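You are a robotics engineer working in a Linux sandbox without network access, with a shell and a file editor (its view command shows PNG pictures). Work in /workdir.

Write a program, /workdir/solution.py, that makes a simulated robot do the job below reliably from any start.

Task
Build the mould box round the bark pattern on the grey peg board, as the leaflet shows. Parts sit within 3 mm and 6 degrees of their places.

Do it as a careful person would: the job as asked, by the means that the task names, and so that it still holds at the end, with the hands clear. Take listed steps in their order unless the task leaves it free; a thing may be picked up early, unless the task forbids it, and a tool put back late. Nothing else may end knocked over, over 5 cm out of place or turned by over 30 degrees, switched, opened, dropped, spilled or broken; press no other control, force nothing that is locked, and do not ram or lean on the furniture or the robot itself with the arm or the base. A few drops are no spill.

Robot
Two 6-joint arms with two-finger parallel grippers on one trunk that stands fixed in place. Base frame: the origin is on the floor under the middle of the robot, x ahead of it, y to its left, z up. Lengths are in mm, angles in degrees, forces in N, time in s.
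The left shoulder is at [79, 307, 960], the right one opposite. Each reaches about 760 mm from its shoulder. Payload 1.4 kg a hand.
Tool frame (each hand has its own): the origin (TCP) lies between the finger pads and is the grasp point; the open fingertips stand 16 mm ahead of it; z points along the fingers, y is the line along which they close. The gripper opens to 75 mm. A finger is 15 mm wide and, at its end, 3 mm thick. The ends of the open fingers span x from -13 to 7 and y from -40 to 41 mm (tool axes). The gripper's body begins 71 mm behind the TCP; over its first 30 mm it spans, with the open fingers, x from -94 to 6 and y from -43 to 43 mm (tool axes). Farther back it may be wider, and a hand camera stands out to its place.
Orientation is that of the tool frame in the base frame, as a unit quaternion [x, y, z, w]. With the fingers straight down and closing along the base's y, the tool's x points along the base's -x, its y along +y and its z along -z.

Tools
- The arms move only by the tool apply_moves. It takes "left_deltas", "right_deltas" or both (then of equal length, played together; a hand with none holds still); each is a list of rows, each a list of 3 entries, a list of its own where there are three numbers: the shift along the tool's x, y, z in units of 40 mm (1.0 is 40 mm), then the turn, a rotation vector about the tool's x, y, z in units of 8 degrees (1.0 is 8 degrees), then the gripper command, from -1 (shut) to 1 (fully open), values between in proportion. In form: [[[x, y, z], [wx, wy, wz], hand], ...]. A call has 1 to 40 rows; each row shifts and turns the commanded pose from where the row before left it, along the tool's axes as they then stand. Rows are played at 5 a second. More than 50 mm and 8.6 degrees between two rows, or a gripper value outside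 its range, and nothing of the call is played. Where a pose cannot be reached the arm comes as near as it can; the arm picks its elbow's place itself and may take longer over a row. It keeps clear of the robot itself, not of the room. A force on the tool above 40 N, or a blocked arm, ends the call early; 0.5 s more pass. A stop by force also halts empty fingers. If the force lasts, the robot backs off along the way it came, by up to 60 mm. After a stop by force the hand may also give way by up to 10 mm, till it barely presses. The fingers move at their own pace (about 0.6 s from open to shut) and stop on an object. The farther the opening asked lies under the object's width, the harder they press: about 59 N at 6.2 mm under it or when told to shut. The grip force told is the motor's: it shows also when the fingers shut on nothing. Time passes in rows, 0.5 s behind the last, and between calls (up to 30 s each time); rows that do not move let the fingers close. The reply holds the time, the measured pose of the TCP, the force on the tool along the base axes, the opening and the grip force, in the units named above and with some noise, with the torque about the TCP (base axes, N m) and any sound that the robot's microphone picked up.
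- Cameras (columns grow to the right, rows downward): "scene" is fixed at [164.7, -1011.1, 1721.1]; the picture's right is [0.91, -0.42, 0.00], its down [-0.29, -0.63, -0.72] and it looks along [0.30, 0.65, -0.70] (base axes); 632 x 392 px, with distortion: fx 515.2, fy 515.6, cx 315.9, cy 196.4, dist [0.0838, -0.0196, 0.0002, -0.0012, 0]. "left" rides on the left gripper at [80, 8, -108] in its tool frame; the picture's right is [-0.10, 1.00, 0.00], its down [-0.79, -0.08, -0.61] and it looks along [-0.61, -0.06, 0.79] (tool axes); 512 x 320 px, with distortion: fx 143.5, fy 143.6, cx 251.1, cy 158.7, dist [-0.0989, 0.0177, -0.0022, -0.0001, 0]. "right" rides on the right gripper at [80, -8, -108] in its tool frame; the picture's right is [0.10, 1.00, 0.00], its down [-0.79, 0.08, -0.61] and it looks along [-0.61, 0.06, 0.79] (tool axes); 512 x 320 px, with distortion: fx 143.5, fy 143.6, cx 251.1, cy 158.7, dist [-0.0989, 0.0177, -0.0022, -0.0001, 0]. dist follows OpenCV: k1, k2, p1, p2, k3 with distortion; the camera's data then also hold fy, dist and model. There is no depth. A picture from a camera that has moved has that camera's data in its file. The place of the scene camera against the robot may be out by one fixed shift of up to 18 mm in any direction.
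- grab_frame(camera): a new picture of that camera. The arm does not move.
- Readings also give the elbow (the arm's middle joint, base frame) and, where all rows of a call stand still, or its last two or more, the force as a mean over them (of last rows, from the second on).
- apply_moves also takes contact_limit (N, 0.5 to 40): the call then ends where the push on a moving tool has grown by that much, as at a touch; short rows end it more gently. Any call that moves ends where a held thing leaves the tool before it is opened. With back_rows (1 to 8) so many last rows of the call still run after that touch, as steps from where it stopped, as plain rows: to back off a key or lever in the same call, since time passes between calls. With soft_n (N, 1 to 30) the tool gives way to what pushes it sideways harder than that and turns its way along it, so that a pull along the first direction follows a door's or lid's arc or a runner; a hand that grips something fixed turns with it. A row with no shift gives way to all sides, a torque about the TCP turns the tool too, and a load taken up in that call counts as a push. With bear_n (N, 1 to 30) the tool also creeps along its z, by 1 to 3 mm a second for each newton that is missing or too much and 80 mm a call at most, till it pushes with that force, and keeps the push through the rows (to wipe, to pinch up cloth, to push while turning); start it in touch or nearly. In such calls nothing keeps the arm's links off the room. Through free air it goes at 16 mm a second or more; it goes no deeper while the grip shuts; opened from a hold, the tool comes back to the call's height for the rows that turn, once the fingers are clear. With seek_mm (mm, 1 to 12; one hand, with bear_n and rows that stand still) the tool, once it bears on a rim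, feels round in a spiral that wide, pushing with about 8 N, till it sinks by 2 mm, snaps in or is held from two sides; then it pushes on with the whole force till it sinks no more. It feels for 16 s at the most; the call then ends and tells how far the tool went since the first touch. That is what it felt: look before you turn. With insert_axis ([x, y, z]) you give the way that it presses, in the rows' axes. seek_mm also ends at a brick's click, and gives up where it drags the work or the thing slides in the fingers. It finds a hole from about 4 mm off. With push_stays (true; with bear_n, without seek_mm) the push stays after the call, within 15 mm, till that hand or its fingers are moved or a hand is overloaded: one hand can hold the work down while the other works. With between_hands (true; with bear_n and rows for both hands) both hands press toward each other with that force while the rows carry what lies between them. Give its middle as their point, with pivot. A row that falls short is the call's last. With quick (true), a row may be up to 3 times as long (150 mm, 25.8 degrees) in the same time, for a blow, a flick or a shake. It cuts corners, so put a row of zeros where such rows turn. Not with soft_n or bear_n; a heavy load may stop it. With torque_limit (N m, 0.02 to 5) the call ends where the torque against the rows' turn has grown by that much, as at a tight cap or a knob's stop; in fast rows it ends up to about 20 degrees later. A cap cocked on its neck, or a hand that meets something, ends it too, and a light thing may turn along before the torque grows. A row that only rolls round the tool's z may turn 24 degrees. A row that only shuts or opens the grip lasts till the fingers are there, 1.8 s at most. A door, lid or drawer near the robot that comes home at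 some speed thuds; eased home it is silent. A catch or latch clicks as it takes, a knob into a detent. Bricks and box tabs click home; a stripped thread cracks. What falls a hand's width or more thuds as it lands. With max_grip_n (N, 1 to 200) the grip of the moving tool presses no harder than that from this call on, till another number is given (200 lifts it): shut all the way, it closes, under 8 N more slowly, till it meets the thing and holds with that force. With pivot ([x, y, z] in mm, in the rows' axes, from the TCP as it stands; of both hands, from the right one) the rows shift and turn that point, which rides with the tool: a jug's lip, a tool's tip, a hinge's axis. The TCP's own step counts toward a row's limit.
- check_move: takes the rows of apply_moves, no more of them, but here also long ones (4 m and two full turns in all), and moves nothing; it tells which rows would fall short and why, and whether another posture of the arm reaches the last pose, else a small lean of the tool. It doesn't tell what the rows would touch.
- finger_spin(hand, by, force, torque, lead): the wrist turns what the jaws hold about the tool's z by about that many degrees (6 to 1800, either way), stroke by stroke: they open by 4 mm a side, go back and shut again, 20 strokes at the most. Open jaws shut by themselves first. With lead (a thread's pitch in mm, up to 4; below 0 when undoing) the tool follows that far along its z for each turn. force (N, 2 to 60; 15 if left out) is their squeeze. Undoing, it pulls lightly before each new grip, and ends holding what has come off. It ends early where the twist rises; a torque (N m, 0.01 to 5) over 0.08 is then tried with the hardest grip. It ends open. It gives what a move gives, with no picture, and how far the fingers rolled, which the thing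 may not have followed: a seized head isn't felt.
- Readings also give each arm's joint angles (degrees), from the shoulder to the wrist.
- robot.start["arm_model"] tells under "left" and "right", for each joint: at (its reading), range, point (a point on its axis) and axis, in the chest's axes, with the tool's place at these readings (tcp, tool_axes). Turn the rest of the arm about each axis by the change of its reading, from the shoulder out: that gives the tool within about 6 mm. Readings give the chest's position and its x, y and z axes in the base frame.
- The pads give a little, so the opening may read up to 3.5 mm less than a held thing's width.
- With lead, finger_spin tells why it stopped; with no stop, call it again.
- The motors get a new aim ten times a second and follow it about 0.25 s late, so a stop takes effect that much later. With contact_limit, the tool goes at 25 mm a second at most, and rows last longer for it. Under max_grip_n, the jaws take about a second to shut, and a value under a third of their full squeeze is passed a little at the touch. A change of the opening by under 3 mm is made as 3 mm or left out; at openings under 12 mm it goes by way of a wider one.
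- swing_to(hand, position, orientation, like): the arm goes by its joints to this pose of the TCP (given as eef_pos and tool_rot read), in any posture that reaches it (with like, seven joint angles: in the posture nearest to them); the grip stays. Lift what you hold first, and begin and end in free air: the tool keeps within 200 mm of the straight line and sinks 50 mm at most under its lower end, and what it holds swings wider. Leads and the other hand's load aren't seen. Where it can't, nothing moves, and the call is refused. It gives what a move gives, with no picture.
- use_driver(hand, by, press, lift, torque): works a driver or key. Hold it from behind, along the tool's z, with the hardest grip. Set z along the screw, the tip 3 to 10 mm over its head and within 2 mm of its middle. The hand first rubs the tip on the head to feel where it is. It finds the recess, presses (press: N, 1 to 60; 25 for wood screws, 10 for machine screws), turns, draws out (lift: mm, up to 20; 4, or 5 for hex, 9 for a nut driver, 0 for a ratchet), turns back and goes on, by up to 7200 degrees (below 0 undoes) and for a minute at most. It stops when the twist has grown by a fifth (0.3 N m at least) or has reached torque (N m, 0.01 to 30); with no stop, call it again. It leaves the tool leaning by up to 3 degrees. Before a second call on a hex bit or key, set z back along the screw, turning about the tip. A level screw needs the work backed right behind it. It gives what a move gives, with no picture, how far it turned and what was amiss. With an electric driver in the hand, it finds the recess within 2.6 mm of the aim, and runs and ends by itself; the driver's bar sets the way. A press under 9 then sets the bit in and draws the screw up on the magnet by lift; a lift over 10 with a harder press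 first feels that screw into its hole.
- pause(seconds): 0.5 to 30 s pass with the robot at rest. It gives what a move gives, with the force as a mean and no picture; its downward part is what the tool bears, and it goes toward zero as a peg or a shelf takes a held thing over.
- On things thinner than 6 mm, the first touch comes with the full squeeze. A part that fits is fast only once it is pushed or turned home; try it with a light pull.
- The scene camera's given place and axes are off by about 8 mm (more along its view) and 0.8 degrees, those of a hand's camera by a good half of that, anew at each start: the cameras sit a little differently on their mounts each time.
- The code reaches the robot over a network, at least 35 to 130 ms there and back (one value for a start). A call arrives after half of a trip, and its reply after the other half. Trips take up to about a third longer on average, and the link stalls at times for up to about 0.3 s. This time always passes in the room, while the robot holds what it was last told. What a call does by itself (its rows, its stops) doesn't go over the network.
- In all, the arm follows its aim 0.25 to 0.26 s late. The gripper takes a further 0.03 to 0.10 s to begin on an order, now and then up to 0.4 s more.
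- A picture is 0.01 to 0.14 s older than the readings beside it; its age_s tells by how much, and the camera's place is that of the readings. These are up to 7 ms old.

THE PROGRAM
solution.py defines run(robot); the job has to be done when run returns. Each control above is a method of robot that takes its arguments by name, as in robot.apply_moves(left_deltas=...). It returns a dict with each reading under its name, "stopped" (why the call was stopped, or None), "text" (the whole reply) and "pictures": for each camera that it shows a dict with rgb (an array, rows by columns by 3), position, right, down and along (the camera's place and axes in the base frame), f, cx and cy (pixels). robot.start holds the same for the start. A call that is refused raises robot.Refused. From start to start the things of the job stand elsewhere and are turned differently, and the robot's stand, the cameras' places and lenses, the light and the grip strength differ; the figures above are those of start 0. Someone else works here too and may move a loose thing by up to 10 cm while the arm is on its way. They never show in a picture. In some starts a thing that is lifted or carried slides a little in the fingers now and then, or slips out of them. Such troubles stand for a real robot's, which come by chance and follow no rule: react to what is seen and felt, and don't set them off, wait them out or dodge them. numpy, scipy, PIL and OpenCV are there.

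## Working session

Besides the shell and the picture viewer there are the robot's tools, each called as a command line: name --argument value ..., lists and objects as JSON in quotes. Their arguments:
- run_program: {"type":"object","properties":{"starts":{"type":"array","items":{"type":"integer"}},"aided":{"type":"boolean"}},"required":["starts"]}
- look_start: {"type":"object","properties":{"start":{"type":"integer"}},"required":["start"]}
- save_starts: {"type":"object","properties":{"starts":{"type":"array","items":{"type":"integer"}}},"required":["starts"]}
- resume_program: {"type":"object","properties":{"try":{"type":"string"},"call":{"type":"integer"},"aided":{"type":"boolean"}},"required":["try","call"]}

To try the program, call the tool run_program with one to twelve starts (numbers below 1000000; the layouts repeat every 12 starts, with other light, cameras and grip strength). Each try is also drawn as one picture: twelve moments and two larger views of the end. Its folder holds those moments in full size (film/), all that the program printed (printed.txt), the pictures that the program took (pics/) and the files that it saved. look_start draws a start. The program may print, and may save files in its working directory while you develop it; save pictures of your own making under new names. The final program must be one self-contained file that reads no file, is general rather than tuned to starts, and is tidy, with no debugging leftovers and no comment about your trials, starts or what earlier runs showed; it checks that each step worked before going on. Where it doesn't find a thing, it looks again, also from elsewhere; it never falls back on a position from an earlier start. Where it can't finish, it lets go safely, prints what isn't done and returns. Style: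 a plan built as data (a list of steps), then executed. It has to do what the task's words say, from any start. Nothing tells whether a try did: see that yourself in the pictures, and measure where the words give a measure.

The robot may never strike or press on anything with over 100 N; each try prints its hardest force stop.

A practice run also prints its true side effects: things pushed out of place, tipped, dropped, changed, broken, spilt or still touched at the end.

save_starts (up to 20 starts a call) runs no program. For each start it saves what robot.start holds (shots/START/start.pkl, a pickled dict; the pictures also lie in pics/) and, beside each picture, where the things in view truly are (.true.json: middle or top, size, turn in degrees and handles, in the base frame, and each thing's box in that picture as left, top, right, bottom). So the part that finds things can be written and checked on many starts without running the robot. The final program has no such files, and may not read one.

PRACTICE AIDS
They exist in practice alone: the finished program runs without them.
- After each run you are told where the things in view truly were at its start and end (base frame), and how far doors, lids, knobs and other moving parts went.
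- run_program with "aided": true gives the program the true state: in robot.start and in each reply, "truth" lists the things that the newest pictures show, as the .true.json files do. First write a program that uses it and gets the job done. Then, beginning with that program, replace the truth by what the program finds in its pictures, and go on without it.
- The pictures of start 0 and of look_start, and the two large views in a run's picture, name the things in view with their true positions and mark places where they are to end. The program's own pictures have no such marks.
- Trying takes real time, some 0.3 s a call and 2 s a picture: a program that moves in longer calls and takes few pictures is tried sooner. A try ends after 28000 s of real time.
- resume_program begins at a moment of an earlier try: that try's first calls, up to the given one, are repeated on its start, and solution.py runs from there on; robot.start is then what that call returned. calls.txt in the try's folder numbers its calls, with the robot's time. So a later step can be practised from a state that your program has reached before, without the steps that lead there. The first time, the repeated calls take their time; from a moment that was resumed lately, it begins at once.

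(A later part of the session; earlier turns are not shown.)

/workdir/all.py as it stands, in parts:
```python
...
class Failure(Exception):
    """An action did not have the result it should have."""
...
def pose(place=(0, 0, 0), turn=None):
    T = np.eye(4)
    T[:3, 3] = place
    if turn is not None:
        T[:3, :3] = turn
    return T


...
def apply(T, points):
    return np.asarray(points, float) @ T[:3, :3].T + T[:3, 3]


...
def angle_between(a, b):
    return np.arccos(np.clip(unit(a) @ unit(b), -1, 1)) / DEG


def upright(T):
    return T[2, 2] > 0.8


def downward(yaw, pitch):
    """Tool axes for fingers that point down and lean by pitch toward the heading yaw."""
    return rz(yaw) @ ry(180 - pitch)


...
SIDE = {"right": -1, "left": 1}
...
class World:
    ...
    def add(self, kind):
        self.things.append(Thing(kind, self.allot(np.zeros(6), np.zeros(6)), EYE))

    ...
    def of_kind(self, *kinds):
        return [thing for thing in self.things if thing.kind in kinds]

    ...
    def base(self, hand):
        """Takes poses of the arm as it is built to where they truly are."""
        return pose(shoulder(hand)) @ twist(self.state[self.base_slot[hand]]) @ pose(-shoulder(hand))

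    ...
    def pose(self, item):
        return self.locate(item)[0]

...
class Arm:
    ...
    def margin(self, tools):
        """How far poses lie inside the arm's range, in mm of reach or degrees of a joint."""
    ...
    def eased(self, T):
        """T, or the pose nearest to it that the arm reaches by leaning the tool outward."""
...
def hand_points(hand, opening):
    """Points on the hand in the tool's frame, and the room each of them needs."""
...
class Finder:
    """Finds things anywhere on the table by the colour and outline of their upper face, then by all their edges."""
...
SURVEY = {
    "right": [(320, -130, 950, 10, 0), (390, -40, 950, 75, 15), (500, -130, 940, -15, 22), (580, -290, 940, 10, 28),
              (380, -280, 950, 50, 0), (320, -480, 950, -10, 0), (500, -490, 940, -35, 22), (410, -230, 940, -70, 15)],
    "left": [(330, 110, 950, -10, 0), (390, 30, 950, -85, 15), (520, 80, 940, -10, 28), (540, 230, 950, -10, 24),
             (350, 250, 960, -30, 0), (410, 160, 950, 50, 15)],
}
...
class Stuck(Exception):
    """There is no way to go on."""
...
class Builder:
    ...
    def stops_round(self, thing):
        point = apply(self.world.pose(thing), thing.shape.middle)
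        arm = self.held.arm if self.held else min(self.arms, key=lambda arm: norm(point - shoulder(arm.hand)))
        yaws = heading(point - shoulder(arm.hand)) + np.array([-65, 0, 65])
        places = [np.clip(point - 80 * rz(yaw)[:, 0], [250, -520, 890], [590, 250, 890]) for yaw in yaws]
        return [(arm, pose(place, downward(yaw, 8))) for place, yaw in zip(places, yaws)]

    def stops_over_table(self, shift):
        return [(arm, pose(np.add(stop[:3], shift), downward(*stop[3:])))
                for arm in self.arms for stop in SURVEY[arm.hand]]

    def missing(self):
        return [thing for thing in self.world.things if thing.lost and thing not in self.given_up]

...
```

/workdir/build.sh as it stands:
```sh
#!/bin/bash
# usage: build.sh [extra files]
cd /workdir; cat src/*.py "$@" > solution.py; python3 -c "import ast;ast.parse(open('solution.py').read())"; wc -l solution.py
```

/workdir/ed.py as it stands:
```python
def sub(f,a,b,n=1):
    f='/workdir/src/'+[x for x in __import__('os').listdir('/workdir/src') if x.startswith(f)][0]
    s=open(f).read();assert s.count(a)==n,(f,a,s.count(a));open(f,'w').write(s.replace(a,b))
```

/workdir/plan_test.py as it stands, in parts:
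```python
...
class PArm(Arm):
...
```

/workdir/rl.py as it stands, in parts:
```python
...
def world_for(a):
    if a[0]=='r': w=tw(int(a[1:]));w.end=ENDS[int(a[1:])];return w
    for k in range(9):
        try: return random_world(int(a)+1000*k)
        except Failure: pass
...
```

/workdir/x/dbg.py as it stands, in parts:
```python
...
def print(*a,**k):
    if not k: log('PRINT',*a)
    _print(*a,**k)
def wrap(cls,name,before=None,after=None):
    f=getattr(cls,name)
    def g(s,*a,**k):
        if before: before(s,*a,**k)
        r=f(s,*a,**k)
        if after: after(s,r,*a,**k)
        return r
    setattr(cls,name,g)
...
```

```bash
cd /workdir && export OMP_NUM_THREADS=1 OPENBLAS_NUM_THREADS=1 && python3 - <<'E'
from ed import sub
sub('j','''        rounds = [[stop for thing in self.missing() if thing.known for stop in self.stops_round(thing)],
                  self.stops_over_table((0, 0, 0)), self.stops_over_table((-35, 40, -25))]
''','''        rounds = [[stop for thing in self.missing() if thing.known for stop in self.stops_round(thing)]]
        rounds += [self.stops_over_table(shift) for shift in SURVEY_SHIFTS]
''')
sub('j','''            if not self.missing():
                return False
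''','''            self.given_up = {thing for thing in self.given_up if thing.lost}
            if not self.missing():
                return False
''')
sub('j','''AIMS = [''','''SURVEY_SHIFTS = (0, 0, 0), (65, -15, -40), (-35, 40, -25)
AIMS = [''')
sub('j','''        if not base.stands or not loose and not self.held:
            raise Stuck(f"a {kind if base.stands else base.kind} cannot be found")
''','''        if not base.stands or not loose and not self.held:
            trouble = f"a {kind if base.stands else base.kind} cannot be found"
            if self.given_up <= self.sought_twice:
                raise Stuck(trouble)
            self.sought_twice, self.given_up = self.sought_twice | self.given_up, set()
            raise Failure(trouble)
''')
sub('j','''        self.calibrated, self.doubted, self.given_up, self.missed_at = [], set(), set(), {}
''','''        self.calibrated, self.missed_at = [], {}
        self.doubted, self.given_up, self.sought_twice = set(), set(), set()
''')
sub('h','''(775 if upright(T) else 740)''','''(775 if T[2, 2] > 0.98 else 740)''')
E
./build.sh; cat > t_st.py <<'E'
from dr import *
w=world_for('r0');arms=[PArm(w,h) for h in SIDE]
for sh in SURVEY_SHIFTS[1:2]:
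  for a in arms:
    for s in SURVEY[a.hand]:
        T=pose(np.add(s[:3],sh),downward(*s[3:]));E=a.eased(T);P=apply(E,hand_points(a.hand,75)[0])
        print(a.hand,T[:3,3],'margin %.0f'%a.margin(T),'lean %.0f'%angle_between(T[:3,2],E[:3,2]),P.min(0).round(),P.max(0).round())
E
python3 t_st.py
cat > x/inj5.py <<'E'


# ======== development only: always goes the outer round of the survey, and ends when the pattern is seated
_find=Finder.find
def _find2(s,views,kind,hints,last_look):
    if kind=='post' and len(views)==14 and not hints and not any(t.known for t in s.world.of_kind('post')): return
    return _find(s,views,kind,hints,last_look)
Finder.find=_find2
def _done(s,r,t,seat,play): raise Stuck('(practice) pattern seated')
wrap(World,'fasten',after=_done)
E
./build.sh x/dbg.py x/inj5.py
```

```text
2489 solution.py
right [ 385. -145.  910.] margin 18 lean 0 [ 299. -207.  894.] [ 486.  -69. 1110.]
right [455. -55. 910.] margin 20 lean 0 [ 389. -169.  893.] [ 532.   27. 1122.]
right [ 565. -145.  900.] margin 12 lean 0 [ 441. -219.  883.] [ 636.  -77. 1113.]
right [ 645. -305.  900.] margin -9 lean 4 [ 511. -373.  882.] [ 695. -236. 1109.]
right [ 445. -295.  910.] margin 16 lean 0 [ 393. -368.  894.] [ 550. -186. 1110.]
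right [ 385. -495.  910.] margin 15 lean 0 [ 296. -571.  894.] [ 486. -433. 1110.]
right [ 565. -505.  900.] margin 3 lean 0 [ 456. -588.  883.] [ 647. -436. 1113.]
right [ 475. -245.  900.] margin 20 lean 0 [ 409. -331.  883.] [ 557. -139. 1112.]
left [395.  95. 910.] margin 13 lean 0 [309.  19. 894.] [ 496.  157. 1110.]
left [455.  15. 910.] margin 13 lean 0 [391. -61. 893.] [ 522.  131. 1122.]
left [585.  65. 900.] margin -1 lean 2 [453.  -2. 882.] [ 639.  133. 1110.]
left [605. 215. 910.] margin 3 lean 2 [477. 145. 893.] [ 666.  282. 1122.]
left [415. 235. 920.] margin 16 lean 0 [343. 137. 904.] [ 524.  292. 1120.]
left [475. 145. 910.] margin 17 lean 0 [394.  62. 893.] [ 566.  237. 1122.]
2605 solution.py
```

run_program --starts '[156,144,96,155,88,162,150,114,157,158]' --aided true

```text
start 156: the program ran to its end; ended at 278 s after 179 calls; force stops 0; side effects: none; picture: runs/038_start156/film.png
truly, at the start (base frame, mm): peg board middle [482.0, -165.0, 762.0], turned 96.0 degrees; corner post middle [685.0, -340.0, 773.0], turned -38.0 degrees; corner post middle [657.0, -135.0, 773.0], turned -63.0 degrees; corner post middle [764.0, -420.0, 773.0], turned 170.0 degrees; corner post middle [414.0, -518.0, 773.0], turned -83.0 degrees; long mould wall middle [561.0, 221.0, 777.0], turned -2.0 degrees; notched mould wall middle [559.0, 171.0, 777.0], turned -2.0 degrees; long mould wall middle [558.0, 121.0, 777.0], turned -2.0 degrees; notched mould wall middle [556.0, 71.0, 777.0], turned -2.0 degrees; bark pattern middle [410.0, 51.0, 749.0], turned 124.0 degrees; wooden bridge middle [397.0, -391.0, 750.0], turned 78.0 degrees; sprue pin middle [698.0, -235.0, 774.0], turned 170.0 degrees; vent pin middle [501.0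, -403.0, 779.0], turned -109.0 degrees; silicone beaker middle [465.0, 440.0, 918.0], turned -90.0 degrees; air filter middle [465.0, 365.0, 896.0], turned -90.0 degrees; blue pump valve middle [555.0, 380.0, 905.0], turned -90.0 degrees
truly, at the end (base frame, mm): peg board middle [482.0, -165.0, 762.0], turned 96.0 degrees; corner post middle [685.0, -340.0, 773.0], turned -38.0 degrees; corner post middle [657.0, -135.0, 773.0], turned -63.0 degrees; corner post middle [764.0, -420.0, 773.0], turned 170.0 degrees; corner post middle [414.0, -518.0, 773.0], turned -83.0 degrees; long mould wall middle [561.0, 221.0, 777.0], turned -2.0 degrees; notched mould wall middle [559.0, 171.0, 777.0], turned -2.0 degrees; long mould wall middle [558.0, 121.0, 777.0], turned -2.0 degrees; notched mould wall middle [556.0, 71.0, 777.0], turned -2.0 degrees; bark pattern middle [482.0, -165.0, 771.0], turned 96.0 degrees; wooden bridge middle [397.0, -391.0, 750.0], turned 78.0 degrees; sprue pin middle [698.0, -235.0, 774.0], turned 170.0 degrees; vent pin middle [501.0, -403.0, 779.0], turned -109.0 degrees; air filter middle [465.0, 365.0, 896.0], turned -90.0 degrees; silicone beaker middle [465.0, 440.0, 918.0], turned -90.0 degrees; blue pump valve middle [555.0, 380.0, 905.0], turned -90.0 degrees
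Setback: the pattern does not lie as it seemed to.
Stopping: (practice) pattern seated.
Not done: set the bark pattern on its pins; set the four posts on their pegs; slide the notched walls into the grooves; slide the long walls into the grooves; lay the bridge in the notches; put the sprue pin in the red hole; put the vent pin in the yellow hole; check the box from three sides.

start 144: the program ran to its end; ended at 362 s after 233 calls; force stops 0; side effects: none; picture: runs/038_start144/film.png
truly, at the start (base frame, mm): peg board middle [482.0, -165.0, 762.0], turned 96.0 degrees; corner post middle [685.0, -340.0, 773.0], turned -38.0 degrees; corner post middle [657.0, -135.0, 773.0], turned -63.0 degrees; corner post middle [764.0, -420.0, 773.0], turned 170.0 degrees; corner post middle [414.0, -518.0, 773.0], turned -83.0 degrees; long mould wall middle [561.0, 221.0, 777.0], turned -2.0 degrees; notched mould wall middle [559.0, 171.0, 777.0], turned -2.0 degrees; long mould wall middle [558.0, 121.0, 777.0], turned -2.0 degrees; notched mould wall middle [556.0, 71.0, 777.0], turned -2.0 degrees; bark pattern middle [410.0, 51.0, 749.0], turned 124.0 degrees; wooden bridge middle [397.0, -391.0, 750.0], turned 78.0 degrees; sprue pin middle [698.0, -235.0, 774.0], turned 170.0 degrees; vent pin middle [501.0, -403.0, 779.0], turned -109.0 degrees; silicone beaker middle [465.0, 440.0, 918.0], turned -90.0 degrees; air filter middle [465.0, 365.0, 896.0], turned -90.0 degrees; blue pump valve middle [555.0, 380.0, 905.0], turned -90.0 degrees
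truly, at the end (base frame, mm): peg board middle [482.0, -165.0, 762.0], turned 96.0 degrees; corner post middle [685.0, -340.0, 773.0], turned -38.0 degrees; corner post middle [657.0, -135.0, 773.0], turned -63.0 degrees; corner post middle [764.0, -420.0, 773.0], turned 170.0 degrees; corner post middle [414.0, -518.0, 773.0], turned -83.0 degrees; long mould wall middle [561.0, 221.0, 777.0], turned -2.0 degrees; notched mould wall middle [559.0, 171.0, 777.0], turned -2.0 degrees; long mould wall middle [558.0, 121.0, 777.0], turned -2.0 degrees; notched mould wall middle [556.0, 71.0, 777.0], turned -2.0 degrees; bark pattern middle [482.0, -165.0, 771.0], turned 96.0 degrees; wooden bridge middle [397.0, -391.0, 750.0], turned 78.0 degrees; sprue pin middle [698.0, -235.0, 774.0], turned 170.0 degrees; vent pin middle [501.0, -403.0, 779.0], turned -109.0 degrees; air filter middle [465.0, 365.0, 896.0], turned -90.0 degrees; silicone beaker middle [465.0, 440.0, 918.0], turned -90.0 degrees; blue pump valve middle [555.0, 380.0, 905.0], turned -90.0 degrees
Setback: the pattern is not where it was.
Setback: the pattern is not where it was.
Setback: the pattern is not where it was.
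Stopping: (practice) pattern seated.
Not done: set the bark pattern on its pins; set the four posts on their pegs; slide the notched walls into the grooves; slide the long walls into the grooves; lay the bridge in the notches; put the sprue pin in the red hole; put the vent pin in the yellow hole; check the box from three sides.

start 96: the program ran to its end; ended at 264 s after 169 calls; force stops 0; side effects: none; picture: runs/038_start96/film.png
truly, at the start (base frame, mm): peg board middle [482.0, -165.0, 762.0], turned 96.0 degrees; corner post middle [685.0, -340.0, 773.0], turned -38.0 degrees; corner post middle [657.0, -135.0, 773.0], turned -63.0 degrees; corner post middle [764.0, -420.0, 773.0], turned 170.0 degrees; corner post middle [414.0, -518.0, 773.0], turned -83.0 degrees; long mould wall middle [561.0, 221.0, 777.0], turned -2.0 degrees; notched mould wall middle [559.0, 171.0, 777.0], turned -2.0 degrees; long mould wall middle [558.0, 121.0, 777.0], turned -2.0 degrees; notched mould wall middle [556.0, 71.0, 777.0], turned -2.0 degrees; bark pattern middle [410.0, 51.0, 749.0], turned 124.0 degrees; wooden bridge middle [397.0, -391.0, 750.0], turned 78.0 degrees; sprue pin middle [698.0, -235.0, 774.0], turned 170.0 degrees; vent pin middle [501.0, -403.0, 779.0], turned -109.0 degrees; silicone beaker middle [465.0, 440.0, 918.0], turned -90.0 degrees; air filter middle [465.0, 365.0, 896.0], turned -90.0 degrees; blue pump valve middle [555.0, 380.0, 905.0], turned -90.0 degrees
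truly, at the end (base frame, mm): peg board middle [482.0, -165.0, 762.0], turned 96.0 degrees; corner post middle [685.0, -340.0, 773.0], turned -38.0 degrees; corner post middle [657.0, -135.0, 773.0], turned -63.0 degrees; corner post middle [764.0, -420.0, 773.0], turned 170.0 degrees; corner post middle [414.0, -518.0, 773.0], turned -83.0 degrees; long mould wall middle [561.0, 221.0, 777.0], turned -2.0 degrees; notched mould wall middle [559.0, 171.0, 777.0], turned -2.0 degrees; long mould wall middle [558.0, 121.0, 777.0], turned -2.0 degrees; notched mould wall middle [556.0, 71.0, 777.0], turned -2.0 degrees; bark pattern middle [482.0, -164.0, 771.0], turned 96.0 degrees; wooden bridge middle [397.0, -391.0, 750.0], turned 78.0 degrees; sprue pin middle [698.0, -235.0, 774.0], turned 170.0 degrees; vent pin middle [501.0, -403.0, 779.0], turned -109.0 degrees; air filter middle [465.0, 365.0, 896.0], turned -90.0 degrees; silicone beaker middle [465.0, 440.0, 918.0], turned -90.0 degrees; blue pump valve middle [555.0, 380.0, 905.0], turned -90.0 degrees
Stopping: (practice) pattern seated.
Not done: set the bark pattern on its pins; set the four posts on their pegs; slide the notched walls into the grooves; slide the long walls into the grooves; lay the bridge in the notches; put the sprue pin in the red hole; put the vent pin in the yellow hole; check the box from three sides.

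start 155: the program ran to its end; ended at 253 s after 164 calls; force stops 0; side effects: none; picture: runs/038_start155/film.png
truly, at the start (base frame, mm): peg board middle [468.0, -152.0, 762.0], turned -65.0 degrees; corner post middle [553.0, -344.0, 773.0], turned -100.0 degrees; corner post middle [612.0, -387.0, 773.0], turned -119.0 degrees; corner post middle [694.0, -491.0, 773.0], turned 154.0 degrees; corner post middle [644.0, -244.0, 773.0], turned -11.0 degrees; long mould wall middle [512.0, 176.0, 777.0], turned -1.0 degrees; notched mould wall middle [510.0, 126.0, 777.0], turned -1.0 degrees; long mould wall middle [509.0, 76.0, 777.0], turned -1.0 degrees; notched mould wall middle [508.0, 26.0, 777.0], turned -1.0 degrees; bark pattern middle [371.0, 185.0, 749.0], turned 170.0 degrees; wooden bridge middle [274.0, -85.0, 750.0], turned 76.0 degrees; sprue pin middle [322.0, -352.0, 774.0], turned 163.0 degrees; vent pin middle [483.0, -411.0, 779.0], turned -93.0 degrees; silicone beaker middle [365.0, 440.0, 918.0], turned -90.0 degrees; air filter middle [365.0, 365.0, 896.0], turned -90.0 degrees; blue pump valve middle [455.0, 380.0, 905.0], turned -90.0 degrees
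truly, at the end (base frame, mm): peg board middle [468.0, -152.0, 762.0], turned -65.0 degrees; corner post middle [553.0, -344.0, 773.0], turned -100.0 degrees; corner post middle [612.0, -387.0, 773.0], turned -119.0 degrees; corner post middle [694.0, -491.0, 773.0], turned 154.0 degrees; corner post middle [644.0, -244.0, 773.0], turned -11.0 degrees; long mould wall middle [512.0, 176.0, 777.0], turned -1.0 degrees; notched mould wall middle [510.0, 126.0, 777.0], turned -1.0 degrees; long mould wall middle [509.0, 76.0, 777.0], turned -1.0 degrees; notched mould wall middle [508.0, 26.0, 777.0], turned -1.0 degrees; bark pattern middle [469.0, -152.0, 771.0], turned 115.0 degrees; wooden bridge middle [274.0, -85.0, 750.0], turned 76.0 degrees; sprue pin middle [322.0, -352.0, 774.0], turned 163.0 degrees; vent pin middle [483.0, -411.0, 779.0], turned -93.0 degrees; air filter middle [365.0, 365.0, 896.0], turned -90.0 degrees; silicone beaker middle [365.0, 440.0, 918.0], turned -90.0 degrees; blue pump valve middle [455.0, 380.0, 905.0], turned -90.0 degrees
Stopping: (practice) pattern seated.
Not done: set the bark pattern on its pins; set the four posts on their pegs; slide the notched walls into the grooves; slide the long walls into the grooves; lay the bridge in the notches; put the sprue pin in the red hole; put the vent pin in the yellow hole; check the box from three sides.

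start 88: the program ran to its end; ended at 297 s after 202 calls; force stops 0; side effects: none; picture: runs/038_start88/film.png
truly, at the start (base frame, mm): peg board middle [627.0, 35.0, 762.0], turned 5.0 degrees; corner post middle [640.0, -259.0, 773.0], turned 49.0 degrees; corner post middle [467.0, -7.0, 773.0], turned 67.0 degrees; corner post middle [521.0, -331.0, 773.0], turned 121.0 degrees; corner post middle [752.0, -262.0, 773.0], turned -56.0 degrees; long mould wall middle [586.0, 332.0, 777.0], turned -25.0 degrees; notched mould wall middle [565.0, 287.0, 777.0], turned -25.0 degrees; long mould wall middle [544.0, 241.0, 777.0], turned -25.0 degrees; notched mould wall middle [523.0, 196.0, 777.0], turned -25.0 degrees; bark pattern middle [388.0, 286.0, 749.0], turned 76.0 degrees; wooden bridge middle [667.0, -92.0, 750.0], turned 178.0 degrees; sprue pin middle [553.0, -174.0, 774.0], turned -82.0 degrees; vent pin middle [416.0, -152.0, 779.0], turned -85.0 degrees; air filter middle [466.0, 565.0, 896.0], turned -90.0 degrees; silicone beaker middle [466.0, 640.0, 918.0], turned -90.0 degrees; small slotted disc middle [486.0, -515.0, 752.0], turned -73.0 degrees
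truly, at the end (base frame, mm): peg board middle [584.0, 43.0, 762.0], turned 24.0 degrees; corner post middle [640.0, -259.0, 773.0], turned 49.0 degrees; corner post middle [467.0, -7.0, 773.0], turned 67.0 degrees; corner post middle [521.0, -331.0, 773.0], turned 121.0 degrees; corner post middle [752.0, -262.0, 773.0], turned -56.0 degrees; long mould wall middle [586.0, 332.0, 777.0], turned -25.0 degrees; notched mould wall middle [565.0, 287.0, 777.0], turned -25.0 degrees; long mould wall middle [544.0, 241.0, 777.0], turned -25.0 degrees; notched mould wall middle [523.0, 196.0, 777.0], turned -25.0 degrees; bark pattern middle [585.0, 43.0, 771.0], turned 24.0 degrees; wooden bridge middle [667.0, -92.0, 750.0], turned 178.0 degrees; sprue pin middle [553.0, -174.0, 774.0], turned -82.0 degrees; vent pin middle [416.0, -152.0, 779.0], turned -85.0 degrees; air filter middle [466.0, 565.0, 896.0], turned -90.0 degrees; small slotted disc middle [486.0, -515.0, 752.0], turned -73.0 degrees; silicone beaker middle [466.0, 640.0, 918.0], turned -90.0 degrees
Stopping: (practice) pattern seated.
Not done: set the bark pattern on its pins; set the four posts on their pegs; slide the notched walls into the grooves; slide the long walls into the grooves; lay the bridge in the notches; put the sprue pin in the red hole; put the vent pin in the yellow hole; check the box from three sides.

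start 162: the program ran to its end; ended at 357 s after 227 calls; force stops 0; side effects: none; picture: runs/038_start162/film.png
truly, at the start (base frame, mm): peg board middle [576.0, -49.0, 762.0], turned -77.0 degrees; corner post middle [406.0, -212.0, 773.0], turned -150.0 degrees; corner post middle [670.0, -329.0, 773.0], turned -98.0 degrees; corner post middle [410.0, -130.0, 773.0], turned 157.0 degrees; corner post middle [686.0, -413.0, 773.0], turned -132.0 degrees; long mould wall middle [562.0, 268.0, 777.0], turned -9.0 degrees; notched mould wall middle [555.0, 218.0, 777.0], turned -9.0 degrees; long mould wall middle [547.0, 169.0, 777.0], turned -9.0 degrees; notched mould wall middle [540.0, 119.0, 777.0], turned -9.0 degrees; bark pattern middle [538.0, 347.0, 749.0], turned -8.0 degrees; wooden bridge middle [561.0, -431.0, 750.0], turned -8.0 degrees; sprue pin middle [587.0, -240.0, 774.0], turned 104.0 degrees; vent pin middle [490.0, -286.0, 779.0], turned -125.0 degrees; wall rack middle [551.0, 194.0, 750.0], turned -99.0 degrees; air filter middle [465.0, 465.0, 896.0], turned -90.0 degrees; blue pump valve middle [555.0, 480.0, 905.0], turned -90.0 degrees
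truly, at the end (base frame, mm): peg board middle [538.0, -43.0, 762.0], turned -56.0 degrees; corner post middle [406.0, -212.0, 773.0], turned -150.0 degrees; corner post middle [670.0, -329.0, 773.0], turned -98.0 degrees; corner post middle [410.0, -130.0, 773.0], turned 157.0 degrees; corner post middle [686.0, -413.0, 773.0], turned -132.0 degrees; long mould wall middle [562.0, 268.0, 777.0], turned -9.0 degrees; notched mould wall middle [555.0, 218.0, 777.0], turned -9.0 degrees; long mould wall middle [547.0, 169.0, 777.0], turned -9.0 degrees; notched mould wall middle [540.0, 119.0, 777.0], turned -9.0 degrees; bark pattern middle [538.0, -43.0, 771.0], turned -55.0 degrees; wooden bridge middle [561.0, -431.0, 750.0], turned -8.0 degrees; sprue pin middle [587.0, -240.0, 774.0], turned 104.0 degrees; vent pin middle [490.0, -286.0, 779.0], turned -125.0 degrees; air filter middle [465.0, 465.0, 896.0], turned -90.0 degrees; silicone beaker middle [466.0, 540.0, 918.0], turned -90.0 degrees; blue pump valve middle [555.0, 480.0, 905.0], turned -90.0 degrees
Stopping: (practice) pattern seated.
Not done: set the bark pattern on its pins; set the four posts on their pegs; slide the notched walls into the grooves; slide the long walls into the grooves; lay the bridge in the notches; put the sprue pin in the red hole; put the vent pin in the yellow hole; check the box from three sides.

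start 150: the program ran to its end; ended at 347 s after 233 calls; force stops 0; side effects: none; picture: runs/038_start150/film.png
truly, at the start (base frame, mm): peg board middle [576.0, -49.0, 762.0], turned -77.0 degrees; corner post middle [406.0, -212.0, 773.0], turned -150.0 degrees; corner post middle [670.0, -329.0, 773.0], turned -98.0 degrees; corner post middle [410.0, -130.0, 773.0], turned 157.0 degrees; corner post middle [686.0, -413.0, 773.0], turned -132.0 degrees; long mould wall middle [562.0, 268.0, 777.0], turned -9.0 degrees; notched mould wall middle [555.0, 218.0, 777.0], turned -9.0 degrees; long mould wall middle [547.0, 169.0, 777.0], turned -9.0 degrees; notched mould wall middle [540.0, 119.0, 777.0], turned -9.0 degrees; bark pattern middle [538.0, 347.0, 749.0], turned -8.0 degrees; wooden bridge middle [561.0, -431.0, 750.0], turned -8.0 degrees; sprue pin middle [587.0, -240.0, 774.0], turned 104.0 degrees; vent pin middle [490.0, -286.0, 779.0], turned -125.0 degrees; air filter middle [465.0, 465.0, 896.0], turned -90.0 degrees; silicone beaker middle [466.0, 540.0, 918.0], turned -90.0 degrees; blue pump valve middle [555.0, 480.0, 905.0], turned -90.0 degrees
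truly, at the end (base frame, mm): peg board middle [537.0, -43.0, 762.0], turned -56.0 degrees; corner post middle [406.0, -212.0, 773.0], turned -150.0 degrees; corner post middle [670.0, -329.0, 773.0], turned -98.0 degrees; corner post middle [410.0, -130.0, 773.0], turned 157.0 degrees; corner post middle [686.0, -413.0, 773.0], turned -132.0 degrees; long mould wall middle [562.0, 268.0, 777.0], turned -9.0 degrees; notched mould wall middle [555.0, 218.0, 777.0], turned -9.0 degrees; long mould wall middle [547.0, 169.0, 777.0], turned -9.0 degrees; notched mould wall middle [540.0, 119.0, 777.0], turned -9.0 degrees; bark pattern middle [538.0, -43.0, 771.0], turned -56.0 degrees; wooden bridge middle [561.0, -431.0, 750.0], turned -8.0 degrees; sprue pin middle [587.0, -240.0, 774.0], turned 104.0 degrees; vent pin middle [490.0, -286.0, 779.0], turned -125.0 degrees; air filter middle [465.0, 465.0, 896.0], turned -90.0 degrees; silicone beaker middle [466.0, 540.0, 918.0], turned -90.0 degrees; blue pump valve middle [555.0, 480.0, 905.0], turned -90.0 degrees
Stopping: (practice) pattern seated.
Not done: set the bark pattern on its pins; set the four posts on their pegs; slide the notched walls into the grooves; slide the long walls into the grooves; lay the bridge in the notches; put the sprue pin in the red hole; put the vent pin in the yellow hole; check the box from three sides.

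start 114: the program ran to its end; ended at 380 s after 239 calls; force stops 0; side effects: none; picture: runs/038_start114/film.png
truly, at the start (base frame, mm): peg board middle [576.0, -49.0, 762.0], turned -77.0 degrees; corner post middle [406.0, -212.0, 773.0], turned -150.0 degrees; corner post middle [670.0, -329.0, 773.0], turned -98.0 degrees; corner post middle [410.0, -130.0, 773.0], turned 157.0 degrees; corner post middle [686.0, -413.0, 773.0], turned -132.0 degrees; long mould wall middle [562.0, 268.0, 777.0], turned -9.0 degrees; notched mould wall middle [555.0, 218.0, 777.0], turned -9.0 degrees; long mould wall middle [547.0, 169.0, 777.0], turned -9.0 degrees; notched mould wall middle [540.0, 119.0, 777.0], turned -9.0 degrees; bark pattern middle [538.0, 347.0, 749.0], turned -8.0 degrees; wooden bridge middle [561.0, -431.0, 750.0], turned -8.0 degrees; sprue pin middle [587.0, -240.0, 774.0], turned 104.0 degrees; vent pin middle [490.0, -286.0, 779.0], turned -125.0 degrees; wall rack middle [551.0, 194.0, 750.0], turned -99.0 degrees; small slotted disc middle [486.0, -615.0, 752.0], turned -73.0 degrees; air filter middle [465.0, 465.0, 896.0], turned -90.0 degrees
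truly, at the end (base frame, mm): peg board middle [537.0, -41.0, 762.0], turned -55.0 degrees; corner post middle [406.0, -212.0, 773.0], turned -150.0 degrees; corner post middle [670.0, -329.0, 773.0], turned -98.0 degrees; corner post middle [410.0, -130.0, 773.0], turned 157.0 degrees; corner post middle [686.0, -413.0, 773.0], turned -132.0 degrees; long mould wall middle [562.0, 268.0, 777.0], turned -9.0 degrees; notched mould wall middle [555.0, 218.0, 777.0], turned -9.0 degrees; long mould wall middle [547.0, 169.0, 777.0], turned -9.0 degrees; notched mould wall middle [540.0, 119.0, 777.0], turned -9.0 degrees; bark pattern middle [537.0, -41.0, 771.0], turned -55.0 degrees; wooden bridge middle [561.0, -431.0, 750.0], turned -8.0 degrees; sprue pin middle [587.0, -240.0, 774.0], turned 104.0 degrees; vent pin middle [490.0, -286.0, 779.0], turned -125.0 degrees; air filter middle [465.0, 465.0, 896.0], turned -90.0 degrees; silicone beaker middle [466.0, 540.0, 918.0], turned -90.0 degrees; blue pump valve middle [555.0, 480.0, 905.0], turned -90.0 degrees
Stopping: (practice) pattern seated.
Not done: set the bark pattern on its pins; set the four posts on their pegs; slide the notched walls into the grooves; slide the long walls into the grooves; lay the bridge in the notches; put the sprue pin in the red hole; put the vent pin in the yellow hole; check the box from three sides.

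start 157: the program ran to its end; ended at 263 s after 166 calls; force stops 0; side effects: none; picture: runs/038_start157/film.png
truly, at the start (base frame, mm): peg board middle [389.0, -177.0, 762.0], turned -16.0 degrees; corner post middle [487.0, -411.0, 773.0], turned 166.0 degrees; corner post middle [584.0, -526.0, 773.0], turned -52.0 degrees; corner post middle [626.0, -71.0, 773.0], turned 148.0 degrees; corner post middle [628.0, -299.0, 773.0], turned -12.0 degrees; long mould wall middle [545.0, 205.0, 777.0], turned 5.0 degrees; notched mould wall middle [550.0, 155.0, 777.0], turned 5.0 degrees; long mould wall middle [554.0, 105.0, 777.0], turned 5.0 degrees; notched mould wall middle [559.0, 55.0, 777.0], turned 5.0 degrees; bark pattern middle [362.0, 95.0, 749.0], turned 1.0 degrees; wooden bridge middle [308.0, -470.0, 750.0], turned -100.0 degrees; sprue pin middle [384.0, -519.0, 774.0], turned 142.0 degrees; vent pin middle [381.0, -416.0, 779.0], turned -85.0 degrees; silicone beaker middle [365.0, 440.0, 918.0], turned -90.0 degrees; air filter middle [365.0, 365.0, 896.0], turned -90.0 degrees; blue pump valve middle [455.0, 380.0, 905.0], turned -90.0 degrees
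truly, at the end (base frame, mm): peg board middle [389.0, -177.0, 762.0], turned -16.0 degrees; corner post middle [487.0, -411.0, 773.0], turned 166.0 degrees; corner post middle [584.0, -526.0, 773.0], turned -52.0 degrees; corner post middle [626.0, -71.0, 773.0], turned 148.0 degrees; corner post middle [628.0, -299.0, 773.0], turned -12.0 degrees; long mould wall middle [545.0, 205.0, 777.0], turned 5.0 degrees; notched mould wall middle [550.0, 155.0, 777.0], turned 5.0 degrees; long mould wall middle [554.0, 105.0, 777.0], turned 5.0 degrees; notched mould wall middle [559.0, 55.0, 777.0], turned 5.0 degrees; bark pattern middle [389.0, -176.0, 771.0], turned -16.0 degrees; wooden bridge middle [308.0, -470.0, 750.0], turned -100.0 degrees; sprue pin middle [384.0, -519.0, 774.0], turned 142.0 degrees; vent pin middle [381.0, -416.0, 779.0], turned -85.0 degrees; air filter middle [365.0, 365.0, 896.0], turned -90.0 degrees; silicone beaker middle [365.0, 440.0, 918.0], turned -90.0 degrees; blue pump valve middle [455.0, 380.0, 905.0], turned -90.0 degrees
Stopping: (practice) pattern seated.
Not done: set the bark pattern on its pins; set the four posts on their pegs; slide the notched walls into the grooves; slide the long walls into the grooves; lay the bridge in the notches; put the sprue pin in the red hole; put the vent pin in the yellow hole; check the box from three sides.

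start 158: the program ran to its end; ended at 321 s after 212 calls; force stops 0; side effects: none; picture: runs/038_start158/film.png
truly, at the start (base frame, mm): peg board middle [523.0, 39.0, 762.0], turned 176.0 degrees; corner post middle [565.0, -116.0, 773.0], turned 34.0 degrees; corner post middle [438.0, -215.0, 773.0], turned 77.0 degrees; corner post middle [432.0, -270.0, 773.0], turned 6.0 degrees; corner post middle [686.0, -115.0, 773.0], turned -30.0 degrees; long mould wall middle [628.0, 363.0, 777.0], turned -24.0 degrees; notched mould wall middle [607.0, 317.0, 777.0], turned -24.0 degrees; long mould wall middle [586.0, 272.0, 777.0], turned -24.0 degrees; notched mould wall middle [566.0, 226.0, 777.0], turned -24.0 degrees; bark pattern middle [401.0, 202.0, 749.0], turned -30.0 degrees; wooden bridge middle [354.0, -262.0, 750.0], turned 67.0 degrees; sprue pin middle [693.0, -214.0, 774.0], turned 131.0 degrees; vent pin middle [550.0, -252.0, 779.0], turned -79.0 degrees; silicone beaker middle [416.0, 640.0, 918.0], turned -90.0 degrees; small slotted disc middle [436.0, -515.0, 752.0], turned -73.0 degrees; large slotted disc middle [441.0, -645.0, 752.0], turned -90.0 degrees
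truly, at the end (base frame, mm): peg board middle [486.0, 52.0, 762.0], turned -169.0 degrees; corner post middle [565.0, -116.0, 773.0], turned 34.0 degrees; corner post middle [438.0, -215.0, 773.0], turned 77.0 degrees; corner post middle [432.0, -270.0, 773.0], turned 6.0 degrees; corner post middle [686.0, -115.0, 773.0], turned -30.0 degrees; long mould wall middle [628.0, 363.0, 777.0], turned -24.0 degrees; notched mould wall middle [607.0, 317.0, 777.0], turned -24.0 degrees; long mould wall middle [586.0, 272.0, 777.0], turned -24.0 degrees; notched mould wall middle [566.0, 226.0, 777.0], turned -24.0 degrees; bark pattern middle [486.0, 52.0, 771.0], turned 11.0 degrees; wooden bridge middle [354.0, -262.0, 750.0], turned 67.0 degrees; sprue pin middle [693.0, -214.0, 774.0], turned 131.0 degrees; vent pin middle [550.0, -252.0, 779.0], turned -79.0 degrees; air filter middle [416.0, 565.0, 896.0], turned -90.0 degrees; small slotted disc middle [436.0, -515.0, 752.0], turned -73.0 degrees; silicone beaker middle [416.0, 640.0, 918.0], turned -90.0 degrees
Stopping: (practice) pattern seated.
Not done: set the bark pattern on its pins; set the four posts on their pegs; slide the notched walls into the grooves; slide the long walls into the grooves; lay the bridge in the notches; put the sprue pin in the red hole; put the vent pin in the yellow hole; check the box from three sides.
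```

```bash
cd /workdir; for f in runs/038_*/debug.txt; do echo "== $f"; grep -E "ADOPT (post|pattern)|PICK|SLID|SEATED|PRINT S|!!|STRAINED|truth" $f | grep -v "^\[6[0-9] " | cut -c1-150 | awk '/truth/{sub(/.*truth/,"");sub(/est centre.*/,"");printf "%s",$0;next}{printf "\n%s",$0}'; echo; done
```

```text
== runs/038_start114/debug.txt

[122 186s] ADOPT post9 [ 408.5 -210.6  738.3] yaw -150 tilt 0 {'centre': [406.0, -212.0, 773.0], 'yaw': -150.0, 'tilt': 0} 
[122 186s] ADOPT post10 [ 412.2 -128.8  737.9] yaw 157 tilt 0 {'centre': [410.0, -130.0, 773.0], 'yaw': 157.0, 'tilt': 0} 
[122 186s] ADOPT post11 [ 674.1 -326.9  738.2] yaw -97 tilt 0 {'centre': [670.0, -329.0, 773.0], 'yaw': -98.0, 'tilt': 0} 
[122 186s] ADOPT post12 [ 692.4 -410.8  737.9] yaw -132 tilt 0 {'centre': [686.0, -413.0, 773.0], 'yaw': -132.0, 'tilt': 0} 
[122 186s] PICK board0 left [577.9 -46.  737.9] yaw -77 tilt 0 pitch 25>25 tcp [-72.5 -50.   42.4] cost 3.4 -> [535.9 -46.  737.9] yaw -57 tilt 0 stag
[159 257s] PICK pattern6 left [538.1 351.5 739. ] yaw -7 tilt 0 pitch 10>10 tcp [-3.   0.  35.6] cost 5.6 -> [451.2 328.2 739. ] yaw 13 tilt 0 stage
[175 288s]   SLID [468.6 332.9 739. ] yaw 9 tilt 0 [([538.0, 347.0, 749.0], -8.0, 0)]
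[187 304s] ADOPT pattern6 [479.9 333.7 738.1] yaw -9 tilt 0 {'centre': [479.0, 330.0, 749.0], 'yaw': -9.0, 'tilt': 0} 
[187 304s] PICK pattern6 left [479.9 333.7 738.1] yaw -9 tilt 0 pitch 30>30 tcp [-8.   0.  21.9] cost 3.1 -> [538.7 -38.  760. ] yaw -55 tilt 0 seat
[234 368s]   SEATED pattern6 [ 0.2  0.2  1.5  0.5 -0.3  0.3]
[234 368s] PRINT Stopping: (practice) pattern seated.
== runs/038_start144/debug.txt

[122 181s] ADOPT post9 [ 419.1 -519.3  736.8] yaw -83 tilt 0 {'centre': [414.0, -518.0, 773.0], 'yaw': -83.0, 'tilt': 0} 
[122 181s] ADOPT post10 [ 662.5 -133.6  736.7] yaw -63 tilt 0 {'centre': [657.0, -135.0, 773.0], 'yaw': -63.0, 'tilt': 0} 
[122 181s] ADOPT post11 [ 691.2 -340.2  736.7] yaw -38 tilt 0 {'centre': [685.0, -340.0, 773.0], 'yaw': -38.0, 'tilt': 0} 
[122 181s] ADOPT post12 [ 770.9 -420.   736.8] yaw 170 tilt 0 {'centre': [764.0, -420.0, 773.0], 'yaw': 170.0, 'tilt': 0} 
[122 181s] PICK pattern6 right [413.4  52.2 737.1] yaw -56 tilt 0 pitch 15>15 tcp [ 4.1  0.  21.5] cost 2.3 -> [ 485.5 -164.5  758.7] yaw -84 tilt 0 s
[139 223s] PRINT Setback: the pattern is not where it was.
[148 236s] PRINT Setback: the pattern is not where it was.
[159 252s] PRINT Setback: the pattern is not where it was.
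[184 290s] PICK pattern6 right [500.5  -0.2 738.5] yaw -165 tilt 1 pitch 20>20 tcp [ 5.5  0.  21. ] cost 2.4 -> [ 485.6 -164.5  759. ] yaw -84 tilt 0 
[228 349s]   SEATED pattern6 [ 0.   0.6  1.7  0.8  0.3 -0.2]
[228 349s] PRINT Stopping: (practice) pattern seated.
== runs/038_start150/debug.txt

[122 176s] ADOPT post9 [ 409.9 -129.7  738.3] yaw 157 tilt 0 {'centre': [410.0, -130.0, 773.0], 'yaw': 157.0, 'tilt': 0} 
[122 176s] ADOPT post10 [ 405.8 -211.7  738.7] yaw -150 tilt 0 {'centre': [406.0, -212.0, 773.0], 'yaw': -150.0, 'tilt': 0} 
[122 176s] ADOPT post11 [ 671.3 -328.8  738.5] yaw -97 tilt 0 {'centre': [670.0, -329.0, 773.0], 'yaw': -98.0, 'tilt': 0} 
[122 176s] ADOPT post12 [ 689.4 -412.8  738.2] yaw -131 tilt 0 {'centre': [686.0, -413.0, 773.0], 'yaw': -132.0, 'tilt': 0} 
[122 176s] PICK board0 left [575.5 -47.1 738.2] yaw -77 tilt 0 pitch 25>25 tcp [-72.5 -50.   42.4] cost 3.3 -> [533.5 -47.1 738.2] yaw -57 tilt 0 stag
[159 245s] PICK pattern6 left [536.6 350.7 739.6] yaw -8 tilt 0 pitch 15>15 tcp [43.9  0.  31.9] cost 8.0 -> [420.7 319.6 739.6] yaw 12 tilt 0 stage
[172 270s]   SLID [443.9 325.8 739.7] yaw 8 tilt 0 [([538.0, 347.0, 749.0], -8.0, 0)]
[184 286s] ADOPT pattern6 [420.2 324.5 739.6] yaw 13 tilt 0 {'centre': [422.0, 322.0, 749.0], 'yaw': 12.0, 'tilt': 0} 
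[184 286s] PICK pattern6 left [420.2 324.5 739.6] yaw 13 tilt 0 pitch 30>30 tcp [-8.   0.  21.9] cost 3.1 -> [536.6 -41.6 761.2] yaw -56 tilt 0 seat
[228 336s]   SEATED pattern6 [ 0.   0.2  1.7  0.6 -0.4 -0.1]
[228 336s] PRINT Stopping: (practice) pattern seated.
== runs/038_start155/debug.txt

[122 180s] ADOPT post9 [ 619.1 -386.2  737. ] yaw -118 tilt 0 {'centre': [612.0, -387.0, 773.0], 'yaw': -119.0, 'tilt': 0} 
[122 180s] ADOPT post10 [ 558.6 -343.9  737. ] yaw -99 tilt 0 {'centre': [553.0, -344.0, 773.0], 'yaw': -100.0, 'tilt': 0} 
[122 180s] ADOPT post11 [ 649.4 -242.6  736.8] yaw -11 tilt 0 {'centre': [644.0, -244.0, 773.0], 'yaw': -11.0, 'tilt': 0} 
[122 180s] ADOPT post12 [ 703.6 -491.   736.9] yaw 154 tilt 1 {'centre': [694.0, -491.0, 773.0], 'yaw': 154.0, 'tilt': 0} 
[122 180s] PICK pattern6 left [371.1 185.8 738. ] yaw -10 tilt 0 pitch 35>35 tcp [-9.2  0.  21.1] cost 3.8 -> [ 471.5 -151.6  759. ] yaw -65 tilt 0 se
[159 242s]   SEATED pattern6 [0.1 0.6 0.9 0.2 0.1 0.3]
[159 242s] PRINT Stopping: (practice) pattern seated.
== runs/038_start156/debug.txt

[122 178s] ADOPT post9 [ 416.6 -520.2  736.8] yaw -83 tilt 0 {'centre': [414.0, -518.0, 773.0], 'yaw': -83.0, 'tilt': 0} 
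[122 178s] ADOPT post10 [ 660.3 -134.6  736.7] yaw -63 tilt 0 {'centre': [657.0, -135.0, 773.0], 'yaw': -63.0, 'tilt': 0} 
[122 178s] ADOPT post11 [ 688.9 -341.7  736.9] yaw -38 tilt 0 {'centre': [685.0, -340.0, 773.0], 'yaw': -38.0, 'tilt': 0} 
[122 178s] ADOPT post12 [ 769.  -421.7  736.8] yaw 170 tilt 0 {'centre': [764.0, -420.0, 773.0], 'yaw': 170.0, 'tilt': 0} 
[122 178s] PICK pattern6 right [411.6  51.8 737.2] yaw -56 tilt 0 pitch 15>15 tcp [ 4.1  0.  21.5] cost 2.3 -> [ 483.7 -164.7  758.7] yaw -84 tilt 0 s
[131 211s] PRINT Setback: the pattern does not lie as it seemed to.
[131 211s] PICK pattern6 left [449.2  87.6 737.8] yaw -49 tilt 0 pitch 40>40 tcp [-10.3   0.   20.3] cost 5.7 -> [ 483.7 -164.8  759.5] yaw -84 tilt 0
[173 267s]   SEATED pattern6 [-0.1 -0.2  1.2  0.5  0.1 -0.1]
[173 267s] PRINT Stopping: (practice) pattern seated.
== runs/038_start157/debug.txt

[122 181s] ADOPT post9 [ 487.4 -413.8  738.5] yaw 166 tilt 0 {'centre': [487.0, -411.0, 773.0], 'yaw': 166.0, 'tilt': 0} 
[122 181s] ADOPT post10 [ 585.1 -529.2  738.7] yaw -52 tilt 0 {'centre': [584.0, -526.0, 773.0], 'yaw': -52.0, 'tilt': 0} 
[122 181s] ADOPT post11 [ 629.4 -301.3  738.9] yaw -13 tilt 0 {'centre': [628.0, -299.0, 773.0], 'yaw': -12.0, 'tilt': 0} 
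[122 181s] ADOPT post12 [627.3 -71.9 738.4] yaw 148 tilt 0 {'centre': [626.0, -71.0, 773.0], 'yaw': 148.0, 'tilt': 0} 
[122 181s] PICK pattern6 right [362.   95.3 738.7] yaw 1 tilt 0 pitch 15>15 tcp [-4.1  0.  21.5] cost 2.0 -> [ 389.  -177.7  760.8] yaw -16 tilt 0 sea
[161 250s]   SEATED pattern6 [-0.2 -0.1  1.  -1.1  0.4  0.3]
[161 250s] PRINT Stopping: (practice) pattern seated.
== runs/038_start158/debug.txt

[122 185s] ADOPT post9 [ 440.5 -217.7  738.1] yaw 77 tilt 1 {'centre': [438.0, -215.0, 773.0], 'yaw': 77.0, 'tilt': 0} 
[122 185s] ADOPT post10 [ 434.8 -273.3  737.8] yaw 6 tilt 1 {'centre': [432.0, -270.0, 773.0], 'yaw': 6.0, 'tilt': 0} 
[122 185s] ADOPT post11 [ 568.2 -118.5  738.1] yaw 33 tilt 1 {'centre': [565.0, -116.0, 773.0], 'yaw': 34.0, 'tilt': 0} 
[122 185s] ADOPT post12 [ 690.  -116.2  738.2] yaw -30 tilt 0 {'centre': [686.0, -115.0, 773.0], 'yaw': -30.0, 'tilt': 0} 
[122 185s] PICK board0 left [525.8  37.8 737.7] yaw -4 tilt 0 pitch 20>20 tcp [-70.   52.1  42.6] cost 2.7 -> [485.2  48.6 737.7] yaw 9 tilt 0 stage
[172 267s] PICK pattern6 left [403.5 200.8 739.7] yaw -30 tilt 0 pitch 15>15 tcp [-4.1  0.  21.5] cost 1.9 -> [488.7  51.4 761.5] yaw 11 tilt 0 seat
[207 310s]   SEATED pattern6 [-0.1 -0.3  1.3  0.8 -0.5 -0.2]
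[207 310s] PRINT Stopping: (practice) pattern seated.
== runs/038_start162/debug.txt

[122 184s] ADOPT post9 [ 406.7 -211.1  737.9] yaw -150 tilt 0 {'centre': [406.0, -212.0, 773.0], 'yaw': -150.0, 'tilt': 0} 
[122 184s] ADOPT post10 [ 410.5 -129.3  737.5] yaw 157 tilt 0 {'centre': [410.0, -130.0, 773.0], 'yaw': 157.0, 'tilt': 0} 
[122 184s] ADOPT post11 [ 672.4 -328.   737.7] yaw -97 tilt 0 {'centre': [670.0, -329.0, 773.0], 'yaw': -98.0, 'tilt': 0} 
[122 184s] ADOPT post12 [ 690.1 -412.2  737.4] yaw -132 tilt 0 {'centre': [686.0, -413.0, 773.0], 'yaw': -132.0, 'tilt': 0} 
[122 184s] PICK board0 left [576.3 -46.6 737.4] yaw -77 tilt 0 pitch 25>25 tcp [-72.5 -50.   42.4] cost 3.3 -> [534.3 -46.6 737.4] yaw -57 tilt 0 stag
[155 251s] PICK pattern6 left [537.4 351.  739.4] yaw -7 tilt 0 pitch 10>10 tcp [-3.   0.  35.6] cost 5.6 -> [450.5 327.7 739.4] yaw 13 tilt 0 stage
[171 281s]   SLID [467.9 332.3 739.4] yaw 9 tilt 0 [([538.0, 347.0, 749.0], -8.0, 0)]
[183 296s] ADOPT pattern6 [486.3 333.8 738.9] yaw -9 tilt 0 {'centre': [487.0, 330.0, 749.0], 'yaw': -9.0, 'tilt': 0} 
[183 296s] PICK pattern6 left [486.3 333.8 738.9] yaw -9 tilt 0 pitch 35>35 tcp [-9.2  0.  21.1] cost 3.7 -> [538.4 -40.8 760.7] yaw -56 tilt 0 seat
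[222 346s]   SEATED pattern6 [ 0.3 -0.1  1.6  0.4 -0.5  0.5]
[222 346s] PRINT Stopping: (practice) pattern seated.
== runs/038_start88/debug.txt

[122 173s] ADOPT post9 [469.2  -6.5 737.1] yaw 67 tilt 0 {'centre': [467.0, -7.0, 773.0], 'yaw': 67.0, 'tilt': 0} 
[122 173s] ADOPT post10 [ 524.1 -331.4  737.5] yaw 121 tilt 0 {'centre': [521.0, -331.0, 773.0], 'yaw': 121.0, 'tilt': 0} 
[122 173s] ADOPT post11 [ 642.6 -258.3  737.3] yaw 49 tilt 0 {'centre': [640.0, -259.0, 773.0], 'yaw': 49.0, 'tilt': 0} 
[122 173s] ADOPT post12 [ 755.5 -261.9  737.3] yaw -56 tilt 0 {'centre': [752.0, -262.0, 773.0], 'yaw': -56.0, 'tilt': 0} 
[122 173s] PICK board0 left [629.   36.7 737. ] yaw 5 tilt 0 pitch 25>25 tcp [-72.5  50.   42.4] cost 5.7 -> [588.4  47.6 737. ] yaw 25 tilt 0 stage
[152 234s] PICK pattern6 left [389.  288.3 738.4] yaw 76 tilt 0 pitch 35>35 tcp [-35.2   0.   21.1] cost 10.8 -> [586.9  44.5 759.4] yaw 24 tilt 0 sea
[197 286s]   SEATED pattern6 [ 0.3 -0.7  1.5  0.3 -0.6  0.2]
[197 286s] PRINT Stopping: (practice) pattern seated.
== runs/038_start96/debug.txt

[122 179s] ADOPT post9 [ 416.8 -519.8  737.2] yaw -83 tilt 0 {'centre': [414.0, -518.0, 773.0], 'yaw': -83.0, 'tilt': 0} 
[122 179s] ADOPT post10 [ 659.5 -133.5  737. ] yaw -63 tilt 0 {'centre': [657.0, -135.0, 773.0], 'yaw': -63.0, 'tilt': 0} 
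[122 179s] ADOPT post11 [ 688.7 -340.6  737.1] yaw -38 tilt 1 {'centre': [685.0, -340.0, 773.0], 'yaw': -38.0, 'tilt': 0} 
[122 179s] ADOPT post12 [ 768.6 -421.1  737.2] yaw 169 tilt 1 {'centre': [764.0, -420.0, 773.0], 'yaw': 170.0, 'tilt': 0} 
[122 179s] PICK pattern6 right [410.5  52.  737.7] yaw -56 tilt 0 pitch 15>15 tcp [ 4.1  0.  21.5] cost 2.3 -> [ 482.9 -164.4  759.2] yaw -84 tilt 0 s
[164 251s]   SEATED pattern6 [-0.3  0.5  1.1  0.4  0.4  0.1]
[164 251s] PRINT Stopping: (practice) pattern seated.
```

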